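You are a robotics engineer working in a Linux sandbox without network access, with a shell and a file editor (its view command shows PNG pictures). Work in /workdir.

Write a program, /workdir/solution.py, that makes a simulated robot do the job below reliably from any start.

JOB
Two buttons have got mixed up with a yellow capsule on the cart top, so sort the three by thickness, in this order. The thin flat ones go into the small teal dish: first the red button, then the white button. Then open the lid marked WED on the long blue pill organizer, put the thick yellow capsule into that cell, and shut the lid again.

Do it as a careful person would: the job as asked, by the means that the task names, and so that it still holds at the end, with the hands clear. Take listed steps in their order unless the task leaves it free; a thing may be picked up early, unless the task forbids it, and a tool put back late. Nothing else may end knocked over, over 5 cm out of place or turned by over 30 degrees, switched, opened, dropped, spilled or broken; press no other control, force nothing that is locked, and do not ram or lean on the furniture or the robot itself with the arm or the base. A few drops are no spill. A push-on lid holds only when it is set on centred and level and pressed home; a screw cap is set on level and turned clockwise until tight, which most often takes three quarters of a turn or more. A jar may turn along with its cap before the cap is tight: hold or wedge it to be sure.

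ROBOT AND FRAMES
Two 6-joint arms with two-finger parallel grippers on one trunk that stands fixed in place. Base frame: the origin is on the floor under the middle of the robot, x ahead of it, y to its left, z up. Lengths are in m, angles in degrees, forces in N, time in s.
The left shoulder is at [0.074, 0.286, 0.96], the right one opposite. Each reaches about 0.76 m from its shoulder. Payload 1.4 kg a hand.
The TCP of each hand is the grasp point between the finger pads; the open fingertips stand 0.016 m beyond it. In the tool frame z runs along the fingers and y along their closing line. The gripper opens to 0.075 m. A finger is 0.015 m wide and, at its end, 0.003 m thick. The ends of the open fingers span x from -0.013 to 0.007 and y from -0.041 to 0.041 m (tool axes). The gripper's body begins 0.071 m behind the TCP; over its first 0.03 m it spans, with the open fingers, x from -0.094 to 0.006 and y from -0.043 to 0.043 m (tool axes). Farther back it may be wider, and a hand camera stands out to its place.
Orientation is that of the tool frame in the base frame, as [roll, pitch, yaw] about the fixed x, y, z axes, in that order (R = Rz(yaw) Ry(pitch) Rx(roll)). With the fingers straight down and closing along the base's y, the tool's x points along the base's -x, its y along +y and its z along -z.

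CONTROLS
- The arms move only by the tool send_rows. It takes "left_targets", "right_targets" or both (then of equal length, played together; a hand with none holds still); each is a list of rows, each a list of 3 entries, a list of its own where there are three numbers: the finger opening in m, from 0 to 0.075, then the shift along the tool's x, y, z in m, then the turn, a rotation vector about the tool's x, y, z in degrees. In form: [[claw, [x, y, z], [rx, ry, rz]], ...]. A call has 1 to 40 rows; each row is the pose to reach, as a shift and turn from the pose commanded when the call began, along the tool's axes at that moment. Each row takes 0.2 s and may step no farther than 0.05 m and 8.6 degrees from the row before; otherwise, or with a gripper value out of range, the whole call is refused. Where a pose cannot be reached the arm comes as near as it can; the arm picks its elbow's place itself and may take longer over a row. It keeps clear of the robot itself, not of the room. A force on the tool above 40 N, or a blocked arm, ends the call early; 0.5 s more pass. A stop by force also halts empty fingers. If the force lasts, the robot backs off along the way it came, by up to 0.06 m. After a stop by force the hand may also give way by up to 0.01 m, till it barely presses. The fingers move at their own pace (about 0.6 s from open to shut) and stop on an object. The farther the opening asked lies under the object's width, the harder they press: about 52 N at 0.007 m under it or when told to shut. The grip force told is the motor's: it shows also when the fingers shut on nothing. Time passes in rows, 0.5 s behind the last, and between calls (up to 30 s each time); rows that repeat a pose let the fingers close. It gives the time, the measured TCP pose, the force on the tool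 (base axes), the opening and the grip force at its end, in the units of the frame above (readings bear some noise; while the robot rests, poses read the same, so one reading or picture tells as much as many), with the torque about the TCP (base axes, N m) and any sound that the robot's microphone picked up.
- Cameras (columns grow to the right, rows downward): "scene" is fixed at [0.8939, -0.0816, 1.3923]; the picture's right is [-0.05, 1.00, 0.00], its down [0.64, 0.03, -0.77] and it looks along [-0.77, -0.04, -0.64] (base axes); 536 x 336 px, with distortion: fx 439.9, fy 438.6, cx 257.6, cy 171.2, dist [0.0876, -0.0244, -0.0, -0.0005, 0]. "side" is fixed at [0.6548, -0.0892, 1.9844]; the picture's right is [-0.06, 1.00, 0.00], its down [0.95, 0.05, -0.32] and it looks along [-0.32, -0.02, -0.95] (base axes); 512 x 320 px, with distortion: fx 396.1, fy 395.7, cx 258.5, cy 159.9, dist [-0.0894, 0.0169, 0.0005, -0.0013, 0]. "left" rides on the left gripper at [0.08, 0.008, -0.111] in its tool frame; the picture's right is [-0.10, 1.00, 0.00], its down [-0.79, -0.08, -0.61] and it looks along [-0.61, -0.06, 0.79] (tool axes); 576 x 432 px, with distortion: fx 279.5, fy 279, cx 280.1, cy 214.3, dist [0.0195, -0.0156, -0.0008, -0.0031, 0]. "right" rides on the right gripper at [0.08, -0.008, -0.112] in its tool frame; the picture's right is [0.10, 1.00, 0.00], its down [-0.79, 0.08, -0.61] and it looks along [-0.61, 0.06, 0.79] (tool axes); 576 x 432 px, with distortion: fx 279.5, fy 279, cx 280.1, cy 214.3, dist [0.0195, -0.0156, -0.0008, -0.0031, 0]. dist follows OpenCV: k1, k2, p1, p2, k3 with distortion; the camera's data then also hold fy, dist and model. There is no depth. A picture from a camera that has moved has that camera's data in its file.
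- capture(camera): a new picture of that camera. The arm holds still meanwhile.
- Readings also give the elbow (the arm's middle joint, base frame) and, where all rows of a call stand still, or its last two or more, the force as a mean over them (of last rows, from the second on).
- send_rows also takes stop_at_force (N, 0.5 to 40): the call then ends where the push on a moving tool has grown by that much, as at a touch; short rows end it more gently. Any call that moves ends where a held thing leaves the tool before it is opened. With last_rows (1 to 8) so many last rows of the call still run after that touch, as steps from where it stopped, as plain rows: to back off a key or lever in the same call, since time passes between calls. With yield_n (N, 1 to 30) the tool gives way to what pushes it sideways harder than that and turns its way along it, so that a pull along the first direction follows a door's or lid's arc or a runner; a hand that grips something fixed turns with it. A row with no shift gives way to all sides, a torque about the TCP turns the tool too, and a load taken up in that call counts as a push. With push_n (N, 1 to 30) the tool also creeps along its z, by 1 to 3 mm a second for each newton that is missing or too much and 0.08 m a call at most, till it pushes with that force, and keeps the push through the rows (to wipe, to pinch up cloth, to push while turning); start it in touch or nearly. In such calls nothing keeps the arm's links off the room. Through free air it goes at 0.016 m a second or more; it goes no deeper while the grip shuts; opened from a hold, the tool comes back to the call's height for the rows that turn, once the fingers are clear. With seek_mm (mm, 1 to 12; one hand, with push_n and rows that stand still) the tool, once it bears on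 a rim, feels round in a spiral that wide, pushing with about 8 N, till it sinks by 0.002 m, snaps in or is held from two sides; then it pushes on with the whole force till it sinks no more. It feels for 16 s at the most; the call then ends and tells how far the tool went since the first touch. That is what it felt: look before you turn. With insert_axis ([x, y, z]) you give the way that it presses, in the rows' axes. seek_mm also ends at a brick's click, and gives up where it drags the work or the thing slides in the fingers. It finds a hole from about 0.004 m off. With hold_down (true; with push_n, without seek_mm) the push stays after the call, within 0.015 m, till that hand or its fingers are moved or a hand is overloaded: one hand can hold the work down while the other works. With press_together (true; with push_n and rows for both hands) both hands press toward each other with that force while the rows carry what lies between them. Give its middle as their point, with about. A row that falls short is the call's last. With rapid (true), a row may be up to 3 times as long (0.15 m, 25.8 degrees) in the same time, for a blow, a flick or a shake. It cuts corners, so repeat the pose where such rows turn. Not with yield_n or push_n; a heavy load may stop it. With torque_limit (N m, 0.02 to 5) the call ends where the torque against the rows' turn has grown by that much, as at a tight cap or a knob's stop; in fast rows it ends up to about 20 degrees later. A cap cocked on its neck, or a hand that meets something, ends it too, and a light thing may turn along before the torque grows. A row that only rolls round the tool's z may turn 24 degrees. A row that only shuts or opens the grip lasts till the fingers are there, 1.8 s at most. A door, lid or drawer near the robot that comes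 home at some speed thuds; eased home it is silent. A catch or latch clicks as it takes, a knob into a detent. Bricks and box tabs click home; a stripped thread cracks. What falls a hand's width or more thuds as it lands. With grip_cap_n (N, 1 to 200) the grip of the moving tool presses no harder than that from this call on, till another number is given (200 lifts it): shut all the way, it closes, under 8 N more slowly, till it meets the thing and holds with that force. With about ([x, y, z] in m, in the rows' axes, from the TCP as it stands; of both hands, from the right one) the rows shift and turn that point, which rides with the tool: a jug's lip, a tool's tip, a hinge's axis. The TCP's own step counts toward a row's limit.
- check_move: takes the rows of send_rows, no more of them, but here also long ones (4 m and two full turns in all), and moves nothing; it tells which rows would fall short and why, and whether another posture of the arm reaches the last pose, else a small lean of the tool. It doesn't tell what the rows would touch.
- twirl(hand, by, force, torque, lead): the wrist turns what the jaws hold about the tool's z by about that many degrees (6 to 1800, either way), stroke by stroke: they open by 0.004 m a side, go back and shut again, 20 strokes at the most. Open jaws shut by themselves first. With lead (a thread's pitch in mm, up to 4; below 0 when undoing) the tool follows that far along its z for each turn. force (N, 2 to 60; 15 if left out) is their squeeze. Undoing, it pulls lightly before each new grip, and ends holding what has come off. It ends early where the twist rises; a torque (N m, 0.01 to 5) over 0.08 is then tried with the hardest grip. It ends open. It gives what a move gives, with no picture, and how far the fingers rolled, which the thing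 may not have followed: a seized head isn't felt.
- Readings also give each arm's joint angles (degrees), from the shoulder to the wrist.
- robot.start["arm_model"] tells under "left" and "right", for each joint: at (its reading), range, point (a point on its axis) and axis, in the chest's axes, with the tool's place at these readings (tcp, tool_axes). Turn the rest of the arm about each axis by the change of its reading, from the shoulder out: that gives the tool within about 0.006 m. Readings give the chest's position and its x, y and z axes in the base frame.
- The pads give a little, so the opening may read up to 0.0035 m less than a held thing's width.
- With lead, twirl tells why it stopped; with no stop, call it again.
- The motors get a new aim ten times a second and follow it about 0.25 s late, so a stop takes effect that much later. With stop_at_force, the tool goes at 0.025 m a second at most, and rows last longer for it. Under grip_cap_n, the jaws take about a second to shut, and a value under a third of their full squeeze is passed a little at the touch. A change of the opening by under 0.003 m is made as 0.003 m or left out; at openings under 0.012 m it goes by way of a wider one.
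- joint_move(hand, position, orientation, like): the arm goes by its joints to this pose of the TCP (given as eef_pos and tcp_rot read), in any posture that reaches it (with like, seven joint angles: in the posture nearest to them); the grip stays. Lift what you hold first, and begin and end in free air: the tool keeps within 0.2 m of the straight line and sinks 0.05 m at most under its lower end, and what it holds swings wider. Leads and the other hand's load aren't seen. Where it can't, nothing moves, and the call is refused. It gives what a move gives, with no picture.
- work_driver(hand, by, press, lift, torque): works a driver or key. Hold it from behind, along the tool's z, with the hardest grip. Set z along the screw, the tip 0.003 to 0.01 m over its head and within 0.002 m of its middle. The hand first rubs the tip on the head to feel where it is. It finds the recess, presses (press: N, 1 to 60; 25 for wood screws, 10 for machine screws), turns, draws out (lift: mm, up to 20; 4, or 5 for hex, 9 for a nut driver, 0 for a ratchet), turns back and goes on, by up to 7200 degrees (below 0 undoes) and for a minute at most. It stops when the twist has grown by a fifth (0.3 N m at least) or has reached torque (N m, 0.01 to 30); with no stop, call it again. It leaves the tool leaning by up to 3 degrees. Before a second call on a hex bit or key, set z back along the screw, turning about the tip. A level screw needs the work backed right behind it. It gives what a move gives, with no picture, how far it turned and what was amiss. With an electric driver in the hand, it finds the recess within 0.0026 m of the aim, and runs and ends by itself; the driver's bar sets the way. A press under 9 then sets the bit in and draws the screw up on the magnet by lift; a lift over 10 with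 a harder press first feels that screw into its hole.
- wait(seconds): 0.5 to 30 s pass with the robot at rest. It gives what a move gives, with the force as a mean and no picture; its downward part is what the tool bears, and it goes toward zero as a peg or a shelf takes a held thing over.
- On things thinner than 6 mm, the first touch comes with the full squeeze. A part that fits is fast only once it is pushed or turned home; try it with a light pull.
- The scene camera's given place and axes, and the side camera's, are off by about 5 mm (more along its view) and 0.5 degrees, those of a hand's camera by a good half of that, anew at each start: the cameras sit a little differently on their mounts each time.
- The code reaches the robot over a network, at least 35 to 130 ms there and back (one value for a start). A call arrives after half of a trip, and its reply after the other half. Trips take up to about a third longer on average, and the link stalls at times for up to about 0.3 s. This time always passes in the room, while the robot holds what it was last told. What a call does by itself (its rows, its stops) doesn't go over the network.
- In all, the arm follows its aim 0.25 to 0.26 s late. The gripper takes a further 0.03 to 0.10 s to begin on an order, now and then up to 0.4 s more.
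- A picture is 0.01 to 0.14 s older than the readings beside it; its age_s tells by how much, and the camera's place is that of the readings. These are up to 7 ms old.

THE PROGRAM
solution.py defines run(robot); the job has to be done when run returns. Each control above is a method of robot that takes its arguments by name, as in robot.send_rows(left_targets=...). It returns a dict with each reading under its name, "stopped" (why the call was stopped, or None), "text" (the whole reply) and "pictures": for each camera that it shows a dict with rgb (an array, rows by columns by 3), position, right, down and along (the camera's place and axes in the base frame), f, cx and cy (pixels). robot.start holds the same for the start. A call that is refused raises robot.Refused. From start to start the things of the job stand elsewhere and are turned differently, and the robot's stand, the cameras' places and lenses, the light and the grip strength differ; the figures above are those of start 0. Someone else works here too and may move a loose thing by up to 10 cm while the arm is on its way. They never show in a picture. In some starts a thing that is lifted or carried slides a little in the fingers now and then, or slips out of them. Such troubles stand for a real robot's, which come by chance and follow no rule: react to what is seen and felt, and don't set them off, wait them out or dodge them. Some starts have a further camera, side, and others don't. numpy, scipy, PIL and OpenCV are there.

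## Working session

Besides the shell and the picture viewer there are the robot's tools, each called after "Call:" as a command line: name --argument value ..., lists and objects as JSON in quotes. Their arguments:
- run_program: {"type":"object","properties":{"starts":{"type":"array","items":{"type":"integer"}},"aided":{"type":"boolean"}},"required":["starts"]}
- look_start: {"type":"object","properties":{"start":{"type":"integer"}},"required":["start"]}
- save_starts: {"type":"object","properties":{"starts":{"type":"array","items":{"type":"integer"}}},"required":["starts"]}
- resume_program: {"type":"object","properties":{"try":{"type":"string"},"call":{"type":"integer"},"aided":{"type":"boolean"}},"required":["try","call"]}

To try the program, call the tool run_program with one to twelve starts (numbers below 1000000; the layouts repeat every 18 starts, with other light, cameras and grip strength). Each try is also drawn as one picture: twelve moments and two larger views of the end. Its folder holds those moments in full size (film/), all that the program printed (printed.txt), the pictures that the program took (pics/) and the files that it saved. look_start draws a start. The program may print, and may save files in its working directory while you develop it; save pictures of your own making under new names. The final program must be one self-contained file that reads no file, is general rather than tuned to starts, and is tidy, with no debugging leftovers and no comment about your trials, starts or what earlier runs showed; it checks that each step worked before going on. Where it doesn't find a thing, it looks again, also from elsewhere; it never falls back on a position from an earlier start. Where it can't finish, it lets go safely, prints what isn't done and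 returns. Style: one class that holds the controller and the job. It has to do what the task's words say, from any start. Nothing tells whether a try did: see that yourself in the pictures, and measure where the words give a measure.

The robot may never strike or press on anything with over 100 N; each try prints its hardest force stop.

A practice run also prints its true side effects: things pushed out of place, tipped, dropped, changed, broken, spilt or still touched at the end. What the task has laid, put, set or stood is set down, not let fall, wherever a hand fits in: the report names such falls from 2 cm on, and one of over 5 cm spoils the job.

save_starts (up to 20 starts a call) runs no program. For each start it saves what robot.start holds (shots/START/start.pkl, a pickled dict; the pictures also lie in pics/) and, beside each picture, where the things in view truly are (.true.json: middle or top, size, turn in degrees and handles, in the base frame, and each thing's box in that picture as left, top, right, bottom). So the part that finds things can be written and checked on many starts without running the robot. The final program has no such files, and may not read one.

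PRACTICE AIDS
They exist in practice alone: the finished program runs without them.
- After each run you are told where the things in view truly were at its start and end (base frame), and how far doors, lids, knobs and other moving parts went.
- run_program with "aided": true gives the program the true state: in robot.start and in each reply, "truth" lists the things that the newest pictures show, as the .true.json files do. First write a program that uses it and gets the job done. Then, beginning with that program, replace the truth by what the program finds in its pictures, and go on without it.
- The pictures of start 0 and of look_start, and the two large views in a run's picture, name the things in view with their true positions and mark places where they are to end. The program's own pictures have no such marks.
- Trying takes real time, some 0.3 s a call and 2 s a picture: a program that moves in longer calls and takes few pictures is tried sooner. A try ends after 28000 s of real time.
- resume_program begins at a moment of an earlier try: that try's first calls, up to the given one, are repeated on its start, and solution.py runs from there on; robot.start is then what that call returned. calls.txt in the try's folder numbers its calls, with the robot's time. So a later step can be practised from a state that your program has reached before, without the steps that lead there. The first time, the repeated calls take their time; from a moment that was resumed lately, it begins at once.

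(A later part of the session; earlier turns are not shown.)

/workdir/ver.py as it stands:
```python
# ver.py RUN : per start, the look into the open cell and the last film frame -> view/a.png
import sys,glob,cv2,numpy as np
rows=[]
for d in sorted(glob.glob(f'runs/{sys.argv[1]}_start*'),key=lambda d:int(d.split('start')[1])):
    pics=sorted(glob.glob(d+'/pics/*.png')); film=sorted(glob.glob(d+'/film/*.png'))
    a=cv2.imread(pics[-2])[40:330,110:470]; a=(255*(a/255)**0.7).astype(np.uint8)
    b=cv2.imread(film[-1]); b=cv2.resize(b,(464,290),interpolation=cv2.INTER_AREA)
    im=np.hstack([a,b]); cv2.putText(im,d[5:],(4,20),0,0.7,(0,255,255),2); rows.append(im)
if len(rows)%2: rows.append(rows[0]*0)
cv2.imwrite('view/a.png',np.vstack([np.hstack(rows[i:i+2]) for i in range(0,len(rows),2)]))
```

```bash
cd /workdir && python3 ver.py 056 && for d in runs/056_start*; do echo "$d: $(cat $d/printed.txt | tr '\n' '|' | cut -c1-300)"; done
```

```text
runs/056_start66: 
runs/056_start67: 
runs/056_start68: 
runs/056_start69: 
runs/056_start70: 
runs/056_start71: 
runs/056_start72: 
runs/056_start73: 
runs/056_start74: 
runs/056_start75: 
runs/056_start76: 
runs/056_start77: 
```

View /workdir/view/a.png

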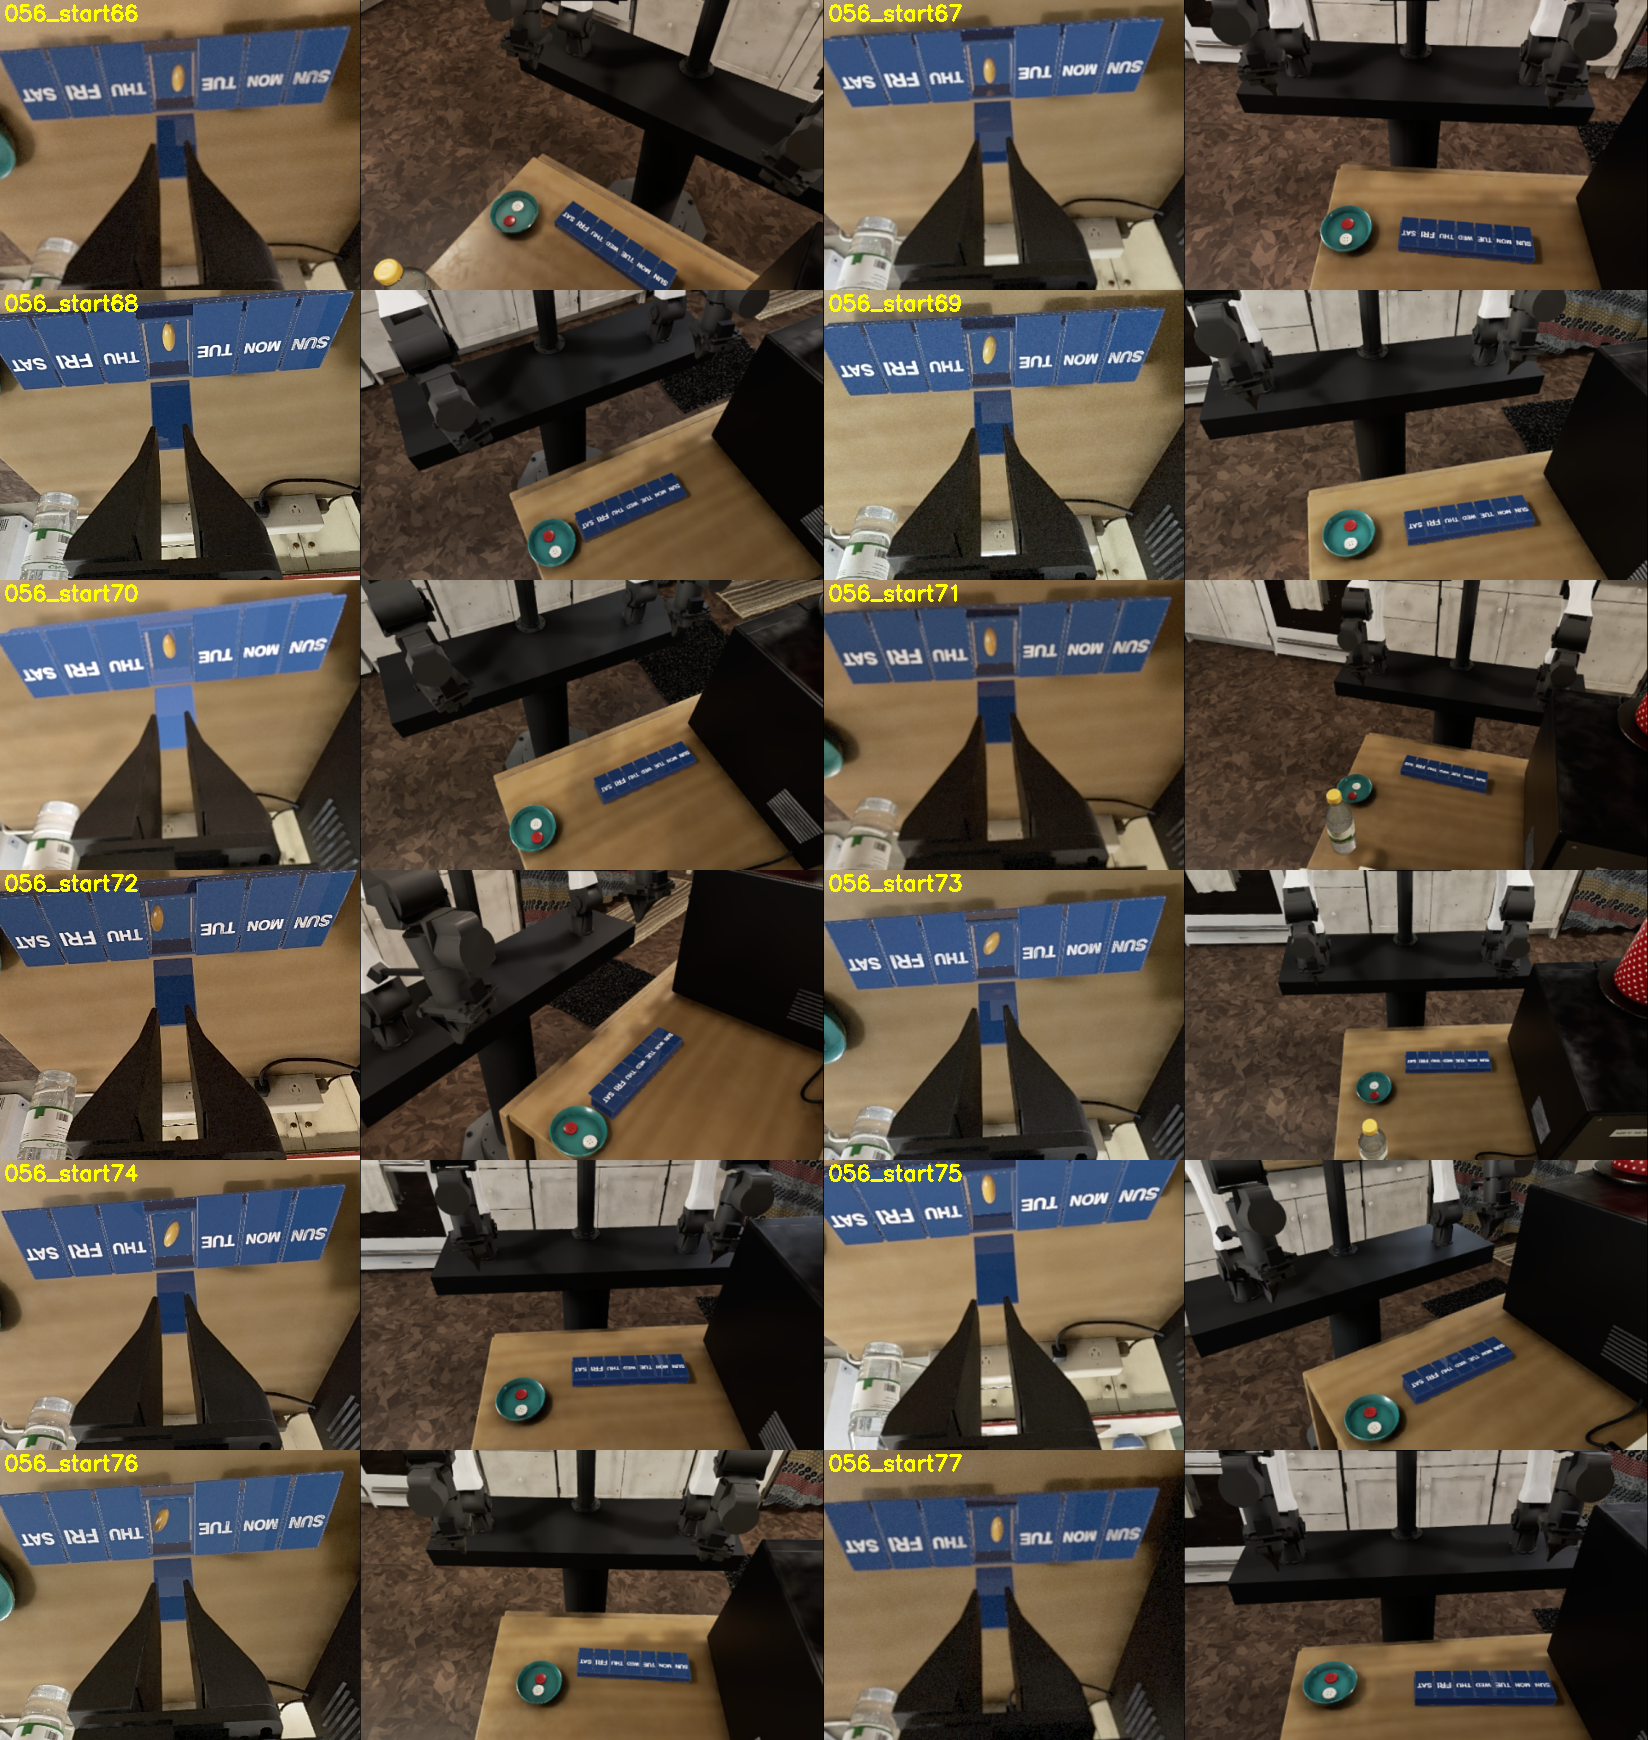

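```bash
cd /workdir && sed -n 1,470p solution.py
```

```text
"""Put two buttons into a dish and a capsule into the WED cell of a pill organizer.

The arms' readings are off by millimetres and degrees, so every picture is used twice: the
outlines of the known shapes tell where the things are, and also where the camera truly is.
Lengths are in metres and angles in degrees.
"""
from contextlib import suppress
from functools import lru_cache
from itertools import product
from types import SimpleNamespace

import cv2
import numpy as np
from scipy import ndimage
from scipy.optimize import least_squares
from scipy.spatial.transform import Rotation

HANDS = ("left", "right")
SIDE, OTHER = {"left": 1, "right": -1}, {"left": "right", "right": "left"}
RED, WHITE, CAPSULE, DISH, ORGANIZER = "red button", "white button", "capsule", "dish", "organizer"
SMALL = (RED, WHITE, CAPSULE)
DAYS = ("SUN", "MON", "TUE", "WED", "THU", "FRI", "SAT")
UP = np.array([0.0, 0.0, 1.0])

# The organizer's frame: origin under its middle, x toward the hinges, y along the row of cells.
BODY = np.array([0.025, 0.126, 0.024])
CELL_PITCH = 0.0357
LID_LENGTH, LID_WIDTH, LID_TOP = 0.0613, 0.034, 0.0256
HINGE_X, HINGE_Z = 0.0255, 0.025
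BUTTON_RADIUS, BUTTON_HEIGHT = 0.0126, 0.003
CAPSULE_RADII = np.array([0.012, 0.005, 0.005])
DISH_RADIUS, DISH_FOOT, DISH_HEIGHT, DISH_FLOOR = 0.0502, 0.034, 0.0202, 0.006

# A finger's sections: place along the tool's z, its two edges in x, and its thickness.
FINGER = ((0.016, -0.0057, 0.0052, 0.0026), (-0.006, -0.028, 0.0037, 0.0079),
          (-0.024, -0.045, 0.005, 0.013), (-0.054, -0.075, 0.006, 0.023), (-0.071, -0.094, 0.006, 0.023))
FINGER_END = FINGER[0][0]
TIP = np.array([0.0, 0.0, FINGER_END])
HEEL = TIP + [FINGER[0][2], 0.0, 0.0]
OPEN, CARRY = 0.075, 0.04
JOINT_LAG = np.array([0.1, 0.55, 0.4, 0.2, 0.2, 0.2])
ELBOW, NEARLY_STRAIGHT, LEAST_BEND, MOST_LEAD = 2, 19.0, 30.0, 8.3
JOINT_STIFFNESS = np.array([1.4, 1.4, 1.4, 0.35, 0.2, 0.2])


def turn(axis, degrees):
    return Rotation.from_euler(axis, degrees, degrees=True).as_matrix()


def from_vector(degrees):
    return cv2.Rodrigues(np.radians(np.asarray(degrees, float)))[0]


def to_vector(matrix):
    return Rotation.from_matrix(matrix).as_rotvec(degrees=True)


def hand_axes(yaw, lean, roll=0.0):
    """Tool axes with the fingers leant from straight down toward a heading, then rolled."""
    return turn("z", yaw) @ turn("y", 180 - lean) @ turn("z", roll)


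def between(start, end, step, swing, least=1):
    """Poses after one pose up to another, in steps of at most this length and this turn."""
    shift, spin = end[0] - start[0], to_vector(end[1] @ start[1].T)
    count = max(int(max(np.linalg.norm(shift) / step, np.linalg.norm(spin) / swing)) + 1, least)
    return [(start[0] + shift * k / count, from_vector(spin * k / count) @ start[1]) for k in range(1, count + 1)]


def box(xs, ys, zs):
    return np.array(list(product(xs, ys, zs)), float)


def ring(radius, height, count=32):
    angle = np.arange(count) * 2 * np.pi / count
    return np.c_[radius * np.cos(angle), radius * np.sin(angle), np.full(count, height)]


def ellipsoid(radii):
    slices = [ring(np.sin(a), np.cos(a), 20) for a in np.linspace(0.05, np.pi - 0.05, 15)]
    return np.concatenate(slices)[:, ::-1] * radii


SOLIDS = {
    RED: np.r_[ring(BUTTON_RADIUS, 0), ring(BUTTON_RADIUS, BUTTON_HEIGHT)],
    WHITE: np.r_[ring(BUTTON_RADIUS, 0), ring(BUTTON_RADIUS, BUTTON_HEIGHT)],
    CAPSULE: ellipsoid(CAPSULE_RADII) + CAPSULE_RADII[2] * UP,
    DISH: np.r_[ring(DISH_FOOT, 0, 48), ring(DISH_RADIUS, DISH_HEIGHT, 48)],
}
LINES = [np.ones((1, 27), np.uint8), np.ones((27, 1), np.uint8), np.eye(21, dtype=np.uint8),
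         np.eye(21, dtype=np.uint8)[::-1].copy()]


def organizer_solids(cell_y, lid_angle):
    """The body, the shut lids on either side of a cell, and that cell's lid."""
    front, end = HINGE_X - LID_LENGTH, 3 * CELL_PITCH + LID_WIDTH / 2
    lid = box((-LID_LENGTH, 0), (cell_y - LID_WIDTH / 2, cell_y + LID_WIDTH / 2),
              (BODY[2] - HINGE_Z, LID_TOP - HINGE_Z))
    solids = [box((-BODY[0], BODY[0]), (-BODY[1], BODY[1]), (0, BODY[2])),
              lid @ turn("y", lid_angle).T + [HINGE_X, 0, HINGE_Z]]
    for side in (-1, 1):
        solids.append(box((front, HINGE_X), (cell_y + side * LID_WIDTH / 2, side * end),
                          (BODY[2], LID_TOP)))
    return solids


def lid_point(radius, angle):
    """A point of the cell's lid, this far from the hinge."""
    return [HINGE_X, 0, HINGE_Z] + turn("y", angle) @ [-radius, 0, 0]


def finger_solids(gap, sections):
    return [np.concatenate([box((far, near), (side * gap / 2, side * (gap / 2 + thick)), (z,))
                            for z, far, near, thick in sections]) for side in (-1, 1)]


@lru_cache
def hand_points(gap):
    """Points that outline the gripper, its camera and the wrist, in the tool's frame."""
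    sections = np.array(FINGER)[::-1]
    points = []
    for z in np.arange(FINGER_END, sections[0, 0], -0.005):
        far, near, thick = (np.interp(z, sections[:, 0], sections[:, k]) for k in (1, 2, 3))
        points.append(box(np.linspace(far, near, 4), np.outer((-1, 1), (gap / 2, gap / 2 + thick)).ravel(), (z,)))
    points.append(box(np.linspace(-0.094, 0.02, 7), np.linspace(-0.048, 0.048, 7), (-0.071, -0.088, -0.105)))
    points.append(box((0.055, 0.08, 0.105), np.linspace(-0.028, 0.028, 4), np.linspace(-0.098, -0.145, 4)))
    points += [ring(radius, z, 12) for radius, z in ((0.04, -0.13), (0.04, -0.16), (0.06, -0.2))]
    return np.concatenate(points)


def single_step(gap, least):
    """An opening to ask for that the jaws reach from this gap in one step, without pressing on.
    They are driven by whole millimetres, here to just over the least, and go twice as far under 10 mm."""
    driven = least + (gap - least) % 0.001 + 0.0003
    return min(driven, 0.01 - 2.1 * (0.01 - driven))


def tip_pose(point, axes, tip=TIP):
    """The pose that brings a point of the tool, by default between the fingertips, to a place."""
    return point - axes @ tip, axes


def shifted(pose, shift):
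    return pose[0] + shift, pose[1]


def box_distance(points, low, high):
    beyond = np.maximum(low - points, points - high)
    return np.linalg.norm(np.maximum(beyond, 0), axis=1) + np.minimum(beyond.max(1), 0)


def silhouette(solid, position, axes):
    local = (solid - position) @ axes
    flat = local[:, :2] / np.maximum(local[:, 2:], 0.01)
    return flat[cv2.convexHull(flat.astype(np.float32), returnPoints=False).ravel()]


def outline_error(rays, solids, position, axes):
    """Signed distance of image points, at unit focal length, from the solids' joint outline."""
    error = np.full(len(rays), np.inf)
    for solid in solids:
        hull = silhouette(solid, position, axes)
        edge = np.roll(hull, -1, 0) - hull
        normal = np.c_[edge[:, 1], -edge[:, 0]] / np.linalg.norm(edge, axis=1)[:, None]
        error = np.minimum(error, (rays @ normal.T - (normal * hull).sum(1)).max(1))
    return error


def soften(error, scale):
    """Residuals whose squares add up to a Cauchy loss."""
    return np.sign(error) * scale * np.sqrt(np.log1p((error / scale) ** 2))


def trace(mask, score, backdrop, reach=2.5):
    """Subpixel points on the rim of a mask, where a trusted backdrop lies outside of it."""
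    contours = cv2.findContours(mask.astype(np.uint8), cv2.RETR_EXTERNAL, cv2.CHAIN_APPROX_NONE)[0]
    if not contours:
        return np.zeros((0, 2))
    rim = np.concatenate(contours).reshape(-1, 2)
    smooth = cv2.GaussianBlur(mask.astype(np.float32), (0, 0), 1.5)
    normal = -np.c_[cv2.Sobel(smooth, -1, 1, 0)[rim[:, 1], rim[:, 0]],
                    cv2.Sobel(smooth, -1, 0, 1)[rim[:, 1], rim[:, 0]]]
    normal /= np.linalg.norm(normal, axis=1)[:, None] + 1e-9
    steps = np.linspace(-reach, reach + 1, 15)
    across = rim[:, None] + normal[:, None] * steps[:, None]
    value = ndimage.map_coordinates(score, [across[..., 1], across[..., 0]], order=1, mode="nearest")
    inside, outside = value[:, :2].mean(1), value[:, -2:].mean(1)
    share = np.clip((value - outside[:, None]) / (inside - outside + 1e-9)[:, None], 0, 1)
    offset = steps[0] + ((share[:, 1:] + share[:, :-1]) / 2 * np.diff(steps)).sum(1)
    beyond = rim + normal * (reach + 1.5)
    trusted = ndimage.map_coordinates(backdrop.astype(np.uint8), beyond.T[::-1], order=0) > 0
    return (rim + normal * offset[:, None])[trusted & (inside > outside) & normal.any(1)]


def to_rays(view, pixels):
    if len(pixels) == 0:
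        return np.zeros((0, 2))
    pixels = np.array(pixels, float).reshape(-1, 1, 2)
    return cv2.undistortPoints(pixels, view.matrix, view.dist).reshape(-1, 2)


def evidence(view, rim, mask):
    """Rays through the rim of a thing, and a few through its inside."""
    inside = np.argwhere(ndimage.binary_erosion(mask))[:, ::-1]
    return to_rays(view, rim), to_rays(view, inside[::len(inside) // 40 + 1])


def misfit(view, seen, solids, position, axes):
    """Pixels by which a rim lies off the solids' outline, and by which an inside lies beyond it."""
    error = outline_error(np.concatenate(seen), solids, position, axes) * view.focal
    return error[:len(seen[0])], np.maximum(error[len(seen[0]):], 0)


def to_pixels(view, points):
    """Where points of the room show in a view; far outside it if they can't be seen."""
    local = (np.asarray(points, float) - view.position) @ view.axes
    x, y = np.moveaxis(local[..., :2] / np.maximum(local[..., 2:], 1e-3), -1, 0)
    k1, k2, p1, p2, k3 = view.dist
    r2 = x * x + y * y
    gain = 1 + r2 * (k1 + r2 * (k2 + r2 * k3))
    bent = np.stack([x * gain + 2 * p1 * x * y + p2 * (r2 + 2 * x * x),
                     y * gain + 2 * p2 * x * y + p1 * (r2 + 2 * y * y)], -1)
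    pixels = bent * np.diag(view.matrix)[:2] + view.matrix[:2, 2]
    return np.where((r2 < 2.5)[..., None], pixels, -1e4)


def on_level(view, rays, height):
    """Where rays meet a level plane; very far off if they pass above it."""
    way = np.c_[rays, np.ones(len(rays))] @ view.axes.T
    return view.position + way * ((height - view.position[2]) / np.minimum(way[:, 2:], -1e-4))


def sample(view, image, points):
    """An image's values at a two-dimensional array of points of the room."""
    pixels = to_pixels(view, points).astype(np.float32)
    return cv2.remap(image.astype(np.float32), pixels[..., 0], pixels[..., 1], cv2.INTER_LINEAR)


def grid(xs, ys, height):
    return np.stack(np.broadcast_arrays(xs[:, None], ys[None, :], height), -1)


def lettering(word):
    """A word in bold capitals, as large as a lid's label at two pixels a millimetre."""
    canvas = cv2.putText(np.zeros((80, 200), np.uint8), word, (10, 60), cv2.FONT_HERSHEY_SIMPLEX, 2, 255, 8)
    left, upper, width, height = cv2.boundingRect(canvas)
    letters = cv2.resize(canvas[upper:upper + height, left:left + width], (54, 20), interpolation=cv2.INTER_AREA)
    return cv2.GaussianBlur(np.pad(letters, 2).astype(np.float32), (0, 0), 1)


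def colours(rgb):
    """Masks of the colours that matter, and for each thing a score that is high on it."""
    red, green, blue = np.moveaxis(rgb, -1, 0)
    r, g, b = np.moveaxis(cv2.GaussianBlur(rgb, (0, 0), 0.8), -1, 0)
    total = r + g + b + 15
    masks = {
        "wood": ((r - b) / total > 0.05) & (r > 20) & (g > 0.5 * r) & (g < 1.05 * r) & (g > b),
        "bluish": (b - g) / total > -0.012,
        ORGANIZER: ((b - r) / total > 0.08) & ((b - g) / total > 0.06),
        DISH: ((g - r) / total > 0.07) & ((b - g) / total < 0.05) & (b > 0.65 * g),
        RED: ((r - g) / total > 0.24) & ((g - b) / total < 0.1),
    }
    near_wood = masks["wood"] & (cv2.blur(masks[ORGANIZER].astype(np.float32), (121, 121)) > 0.001)
    warmth = np.median(((r + g) / 2 / (b + 1))[near_wood]) if near_wood.any() else 2.0
    scores = {
        ORGANIZER: blue - red,
        DISH: green + blue - 2 * red,
        RED: red - 2 * green + blue,
        WHITE: rgb.min(2) - 0.8 / warmth * rgb.max(2),
        CAPSULE: (red + green) / 2 - 0.75 * warmth * blue,
    }
    return masks, scores


class PillSorter:
    """The controller and the job."""

    def __init__(self, robot):
        self.robot = robot
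        self.reading = dict(robot.start)
        self.arms = {hand: self.make_arm(hand) for hand in HANDS}
        self.error = {camera: np.zeros(6) for camera in robot.start["pictures"]}
        self.aligned = set()
        self.top = self.reading["chest position"][2] - 0.15
        self.things = {}
        self.cell_y, self.lid_angle = 0.0, 0.0
        self.bare_ends, self.free_to = [], -np.inf
        self.hand, self.stopped = None, ""
        self.clicked = self.next_lid_lifted = False
        self.tried = []

    def make_arm(self, hand):
        model, picture = self.reading["arm_model"][hand], self.reading["pictures"][hand]
        joints = [k for k, axis in enumerate(model["axis"]) if any(axis)]
        chest, chest_axes = np.array(self.reading["chest position"]), np.array(self.reading["chest axes"])
        limits = np.array(model["range"], float)[joints]
        limits[ELBOW, 0] = NEARLY_STRAIGHT
        position, tool = self.read_pose(hand)
        place = tool.T @ (picture["position"] - position)
        axes = tool.T @ np.array([picture["right"], picture["down"], picture["along"]]).T
        return SimpleNamespace(
            joints=joints, angles=np.array(model["at"])[joints], limits=limits,
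            points=np.array(model["point"])[joints] @ chest_axes + chest,
            axes=np.array(model["axis"])[joints] @ chest_axes, tcp=position, tool=tool,
            camera_given=place, camera_place=place, camera_axes=Rotation.from_matrix(axes).as_matrix(),
            calibrated=False, parked=False, gap=min(self.reading[hand + "_finger_gap"], OPEN), aim=(position, tool),
            lead=np.array([-JOINT_LAG, JOINT_LAG]), rising=np.zeros(len(joints), int))

    def read_pose(self, hand):
        return np.array(self.reading[hand + "_eef_pos"]), turn("xyz", self.reading[hand + "_tcp_rot"])

    # ---- Seeing ----

    def make_view(self, camera, picture):
        """A picture with its colours sorted and its camera where it is believed to be."""
        axes = np.array([picture["right"], picture["down"], picture["along"]], float).T
        view = SimpleNamespace(
            camera=camera, rgb=picture["rgb"].astype(np.float32), focal=picture["f"],
            matrix=np.array([[picture["f"], 0, picture["cx"]],
                             [0, picture.get("fy", picture["f"]), picture["cy"]], [0, 0, 1]], float),
            dist=np.array(picture.get("dist", np.zeros(5)), float),
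            read_axes=Rotation.from_matrix(axes).as_matrix(),
            pivot=np.array(picture["position"], float), tool=np.eye(3), error=self.error[camera],
            found={}, anchored=False)
        if camera in HANDS:
            arm = self.arms[camera]
            view.tool = view.read_axes @ arm.camera_axes.T
            view.pivot = view.pivot - view.tool @ arm.camera_given
        view.masks, view.scores = colours(view.rgb)
        view.clear = ~self.own_fingers(view)
        view.position, view.axes = self.camera_pose(view, self.error[camera])
        return view

    def own_fingers(self, view):
        """A generous mask of the gripper in its own camera's picture."""
        mask = np.zeros(view.rgb.shape[:2], np.uint8)
        if view.camera not in HANDS:
            return mask > 0
        arm, gap = self.arms[view.camera], self.reading[view.camera + "_finger_gap"]
        lens = SimpleNamespace(matrix=view.matrix, dist=view.dist, position=arm.camera_place, axes=arm.camera_axes)
        parts = finger_solids(gap, FINGER[:2]) + finger_solids(gap, FINGER[1:])
        for part in parts + [box((-0.094, 0.0), (-0.06, 0.06), (-0.071, -0.09))]:
            cv2.fillConvexPoly(mask, cv2.convexHull(to_pixels(lens, part).astype(np.int32)), 1)
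        margin = 5 if arm.calibrated else 21
        return cv2.dilate(mask, np.ones((margin, margin))) > 0

    def camera_pose(self, view, error):
        """The camera's pose if its readings are off by this shift (mm) and turn."""
        tilt = from_vector(error[3:])
        lever = view.tool @ self.arms[view.camera].camera_place if view.camera in HANDS else np.zeros(3)
        return view.pivot + error[:3] / 1000 + tilt @ lever, tilt @ view.read_axes

    def floor_under(self, name, place):
        return self.top + (DISH_FLOOR if name in SMALL and self.in_dish(place) else 0.0)

    def in_dish(self, place):
        return DISH in self.things and np.hypot(*(place[:2] - self.things[DISH][:2])) < 0.042

    def solids(self, name, place, floor):
        """A thing's convex parts at a place (x, y, yaw)."""
        parts = organizer_solids(self.cell_y, self.lid_angle) if name == ORGANIZER else [SOLIDS[name]]
        spin = from_vector(place[2] * UP)
        return [part @ spin.T + [place[0], place[1], floor] for part in parts]

    def blobs(self, view, name, least_area):
        """Masks of the patches of a thing's colour within reach and near its last place, largest first."""
        _, labels, stats, middles = cv2.connectedComponentsWithStats(view.masks[name].astype(np.uint8))
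        spots = on_level(view, to_rays(view, middles), self.top)
        return [labels == k for k in np.argsort(-stats[:, cv2.CC_STAT_AREA])
                if k and stats[k, cv2.CC_STAT_AREA] >= least_area
                and 0.2 < spots[k, 0] < 0.8 and abs(spots[k, 1]) < 0.55 and self.moved(name, spots[k]) < 0.27]

    def moved(self, name, place):
        """How far a place is from where a thing was last seen."""
        return np.hypot(*(place[:2] - self.things.get(name, place)[:2]))

    def fit_alone(self, view, name, seen, guess, freedom):
        """Fit one thing to what is seen of it. Its size may differ by the freedom, as if it lay
        at another height. Gives its place, that size, the rim's misfit and the fit's cost."""
        floor = self.floor_under(name, guess)

        def errors(values):
            middle = np.array([values[0] / 1000, values[1] / 1000, floor])
            solids = [middle + (solid - middle) * (1 + values[3] / 100)
                      for solid in self.solids(name, [middle[0], middle[1], values[2]], floor)]
            return misfit(view, seen, solids, view.position, view.axes)

        def residuals(values, width):
            return np.r_[soften(np.concatenate(errors(values)), width),
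                         values[3] / (100 * freedom), (values[2] - guess[2]) / 100]

        values = np.r_[guess[:2] * 1000, guess[2], 0.0]
        for width in (20.0, 1.5):
            fit = least_squares(residuals, values, args=(width,), xtol=1e-5, ftol=1e-4, max_nfev=25)
            values = fit.x
        error, along = np.abs(errors(values)[0]), np.r_[8 * turn("z", values[2])[:2, 1], 0, 0]
        slid = np.minimum(np.abs(errors(values + along)[0]), np.abs(errors(values - along)[0]))
        return SimpleNamespace(place=np.r_[values[:2] / 1000, values[2]], size=1 + values[3] / 100, seen=seen,
                               error=error, cost=fit.cost, at_ends=((error < 1.5) & (slid > 2)).sum())

    def perimeter(self, view, name, place):
        solid = np.concatenate(self.solids(name, place, self.floor_under(name, place)))
        hull = silhouette(solid, view.position, view.axes)
        return np.linalg.norm(np.roll(hull, 1, 0) - hull, axis=1).sum() * view.focal

    def trace_organizer(self, view):
        """What is seen of the organizer, and its blue pixels as points at the height of its lids."""
        blobs = self.blobs(view, ORGANIZER, 120)
        if not blobs:
            return None, None
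        spots = [on_level(view, to_rays(view, np.argwhere(b)[::5, ::-1]), self.top + 0.02)[:, :2]
                 for b in blobs]
        near = [k for k, s in enumerate(spots) if np.hypot(*(s.mean(0) - spots[0].mean(0))) < 0.25]
        core = np.any([blobs[k] for k in near], 0)
        reach = 0.025 * view.focal / np.linalg.norm(view.position - [*spots[0].mean(0), self.top])
        walls = view.masks["bluish"] & view.clear & ~view.masks[DISH] & ~view.masks[RED]
        walls &= ndimage.distance_transform_edt(~core) < reach
        mask = ndimage.binary_propagation(core, mask=core | ndimage.binary_opening(walls))
        rim = trace(mask, view.scores[ORGANIZER], view.masks["wood"] & view.clear)[::2]
        if len(rim) < 40:
            return None, None
        return evidence(view, rim, core), np.concatenate([spots[k] for k in near])

    def find_organizer(self, view):
        """Fit the organizer from where it last was, or anew if that is clearly better."""
        seen, spots = self.trace_organizer(view)
        if not seen:
            return None
        corners = cv2.boxPoints(cv2.minAreaRect(spots.astype(np.float32)))
        side = max(corners[1] - corners[0], corners[2] - corners[1], key=np.linalg.norm)
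        guess = np.r_[corners.mean(0), np.degrees(np.arctan2(side[1], side[0])) % 180 - 90]
        fit = self.fit_alone(view, ORGANIZER, seen, guess, 0.01)
        if ORGANIZER in self.things:
            unmoved = self.fit_alone(view, ORGANIZER, seen, self.things[ORGANIZER], 0.01)
            fit = unmoved if unmoved.cost < 1.1 * fit.cost + 10 else fit
        view.anchored = fit.at_ends > 8
        if not view.anchored:
            if ORGANIZER not in self.things:
                return None
            fit.place = self.things[ORGANIZER]
        return fit if np.percentile(fit.error, 60) < 4 else None

    def find_dish(self, view):
        blobs = self.blobs(view, DISH, 150)
        if not blobs:
            return None
        rim = trace(blobs[0], view.scores[DISH], view.masks["wood"] & view.clear)[::2]
        if len(rim) < 15:
            return None
        seen = evidence(view, rim, blobs[0])
        guess = np.r_[on_level(view, seen[1], self.top + DISH_HEIGHT).mean(0)[:2], 0]
        fit = self.fit_alone(view, DISH, seen, guess, 0.02)
        share = 2 * (fit.error < 2).sum() / self.perimeter(view, DISH, fit.place)
        return fit if share > 0.3 and abs(fit.size - 1) < 0.15 else None

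    def spots_that_stand_out(self, view, name, score):
        """Points on the cart top where a thing's score peaks, with the scores in and around each."""
        middle = self.things[ORGANIZER]
        xs = np.arange(middle[0] - 0.24, middle[0] + 0.22, 0.0015)
        ys = np.arange(middle[1] - 0.45, middle[1] + 0.35, 0.0015)
        points = grid(xs, ys, self.top + 0.004)
        flat = cv2.GaussianBlur(sample(view, np.maximum(score, -15), points), (0, 0), 1.2)
        span = 13 if name == CAPSULE else 23
        around = np.max([cv2.morphologyEx(flat, cv2.MORPH_OPEN, line) for line in LINES], 0)
        allowed = view.masks[RED] if name == RED else ~(view.masks[RED] | view.masks[ORGANIZER])
        lids = cv2.morphologyEx(view.masks[ORGANIZER].astype(np.uint8), cv2.MORPH_CLOSE, np.ones((9, 9)))
        rise = cv2.GaussianBlur(flat - around, (0, 0), span / 9)
        rise *= sample(view, allowed & (lids == 0), points) > 0.5
        peaks = np.argwhere((rise == ndimage.maximum_filter(rise, span)) & (rise > 8))
        peaks = sorted(map(tuple, peaks), key=lambda p: -rise[p])[:8]
```

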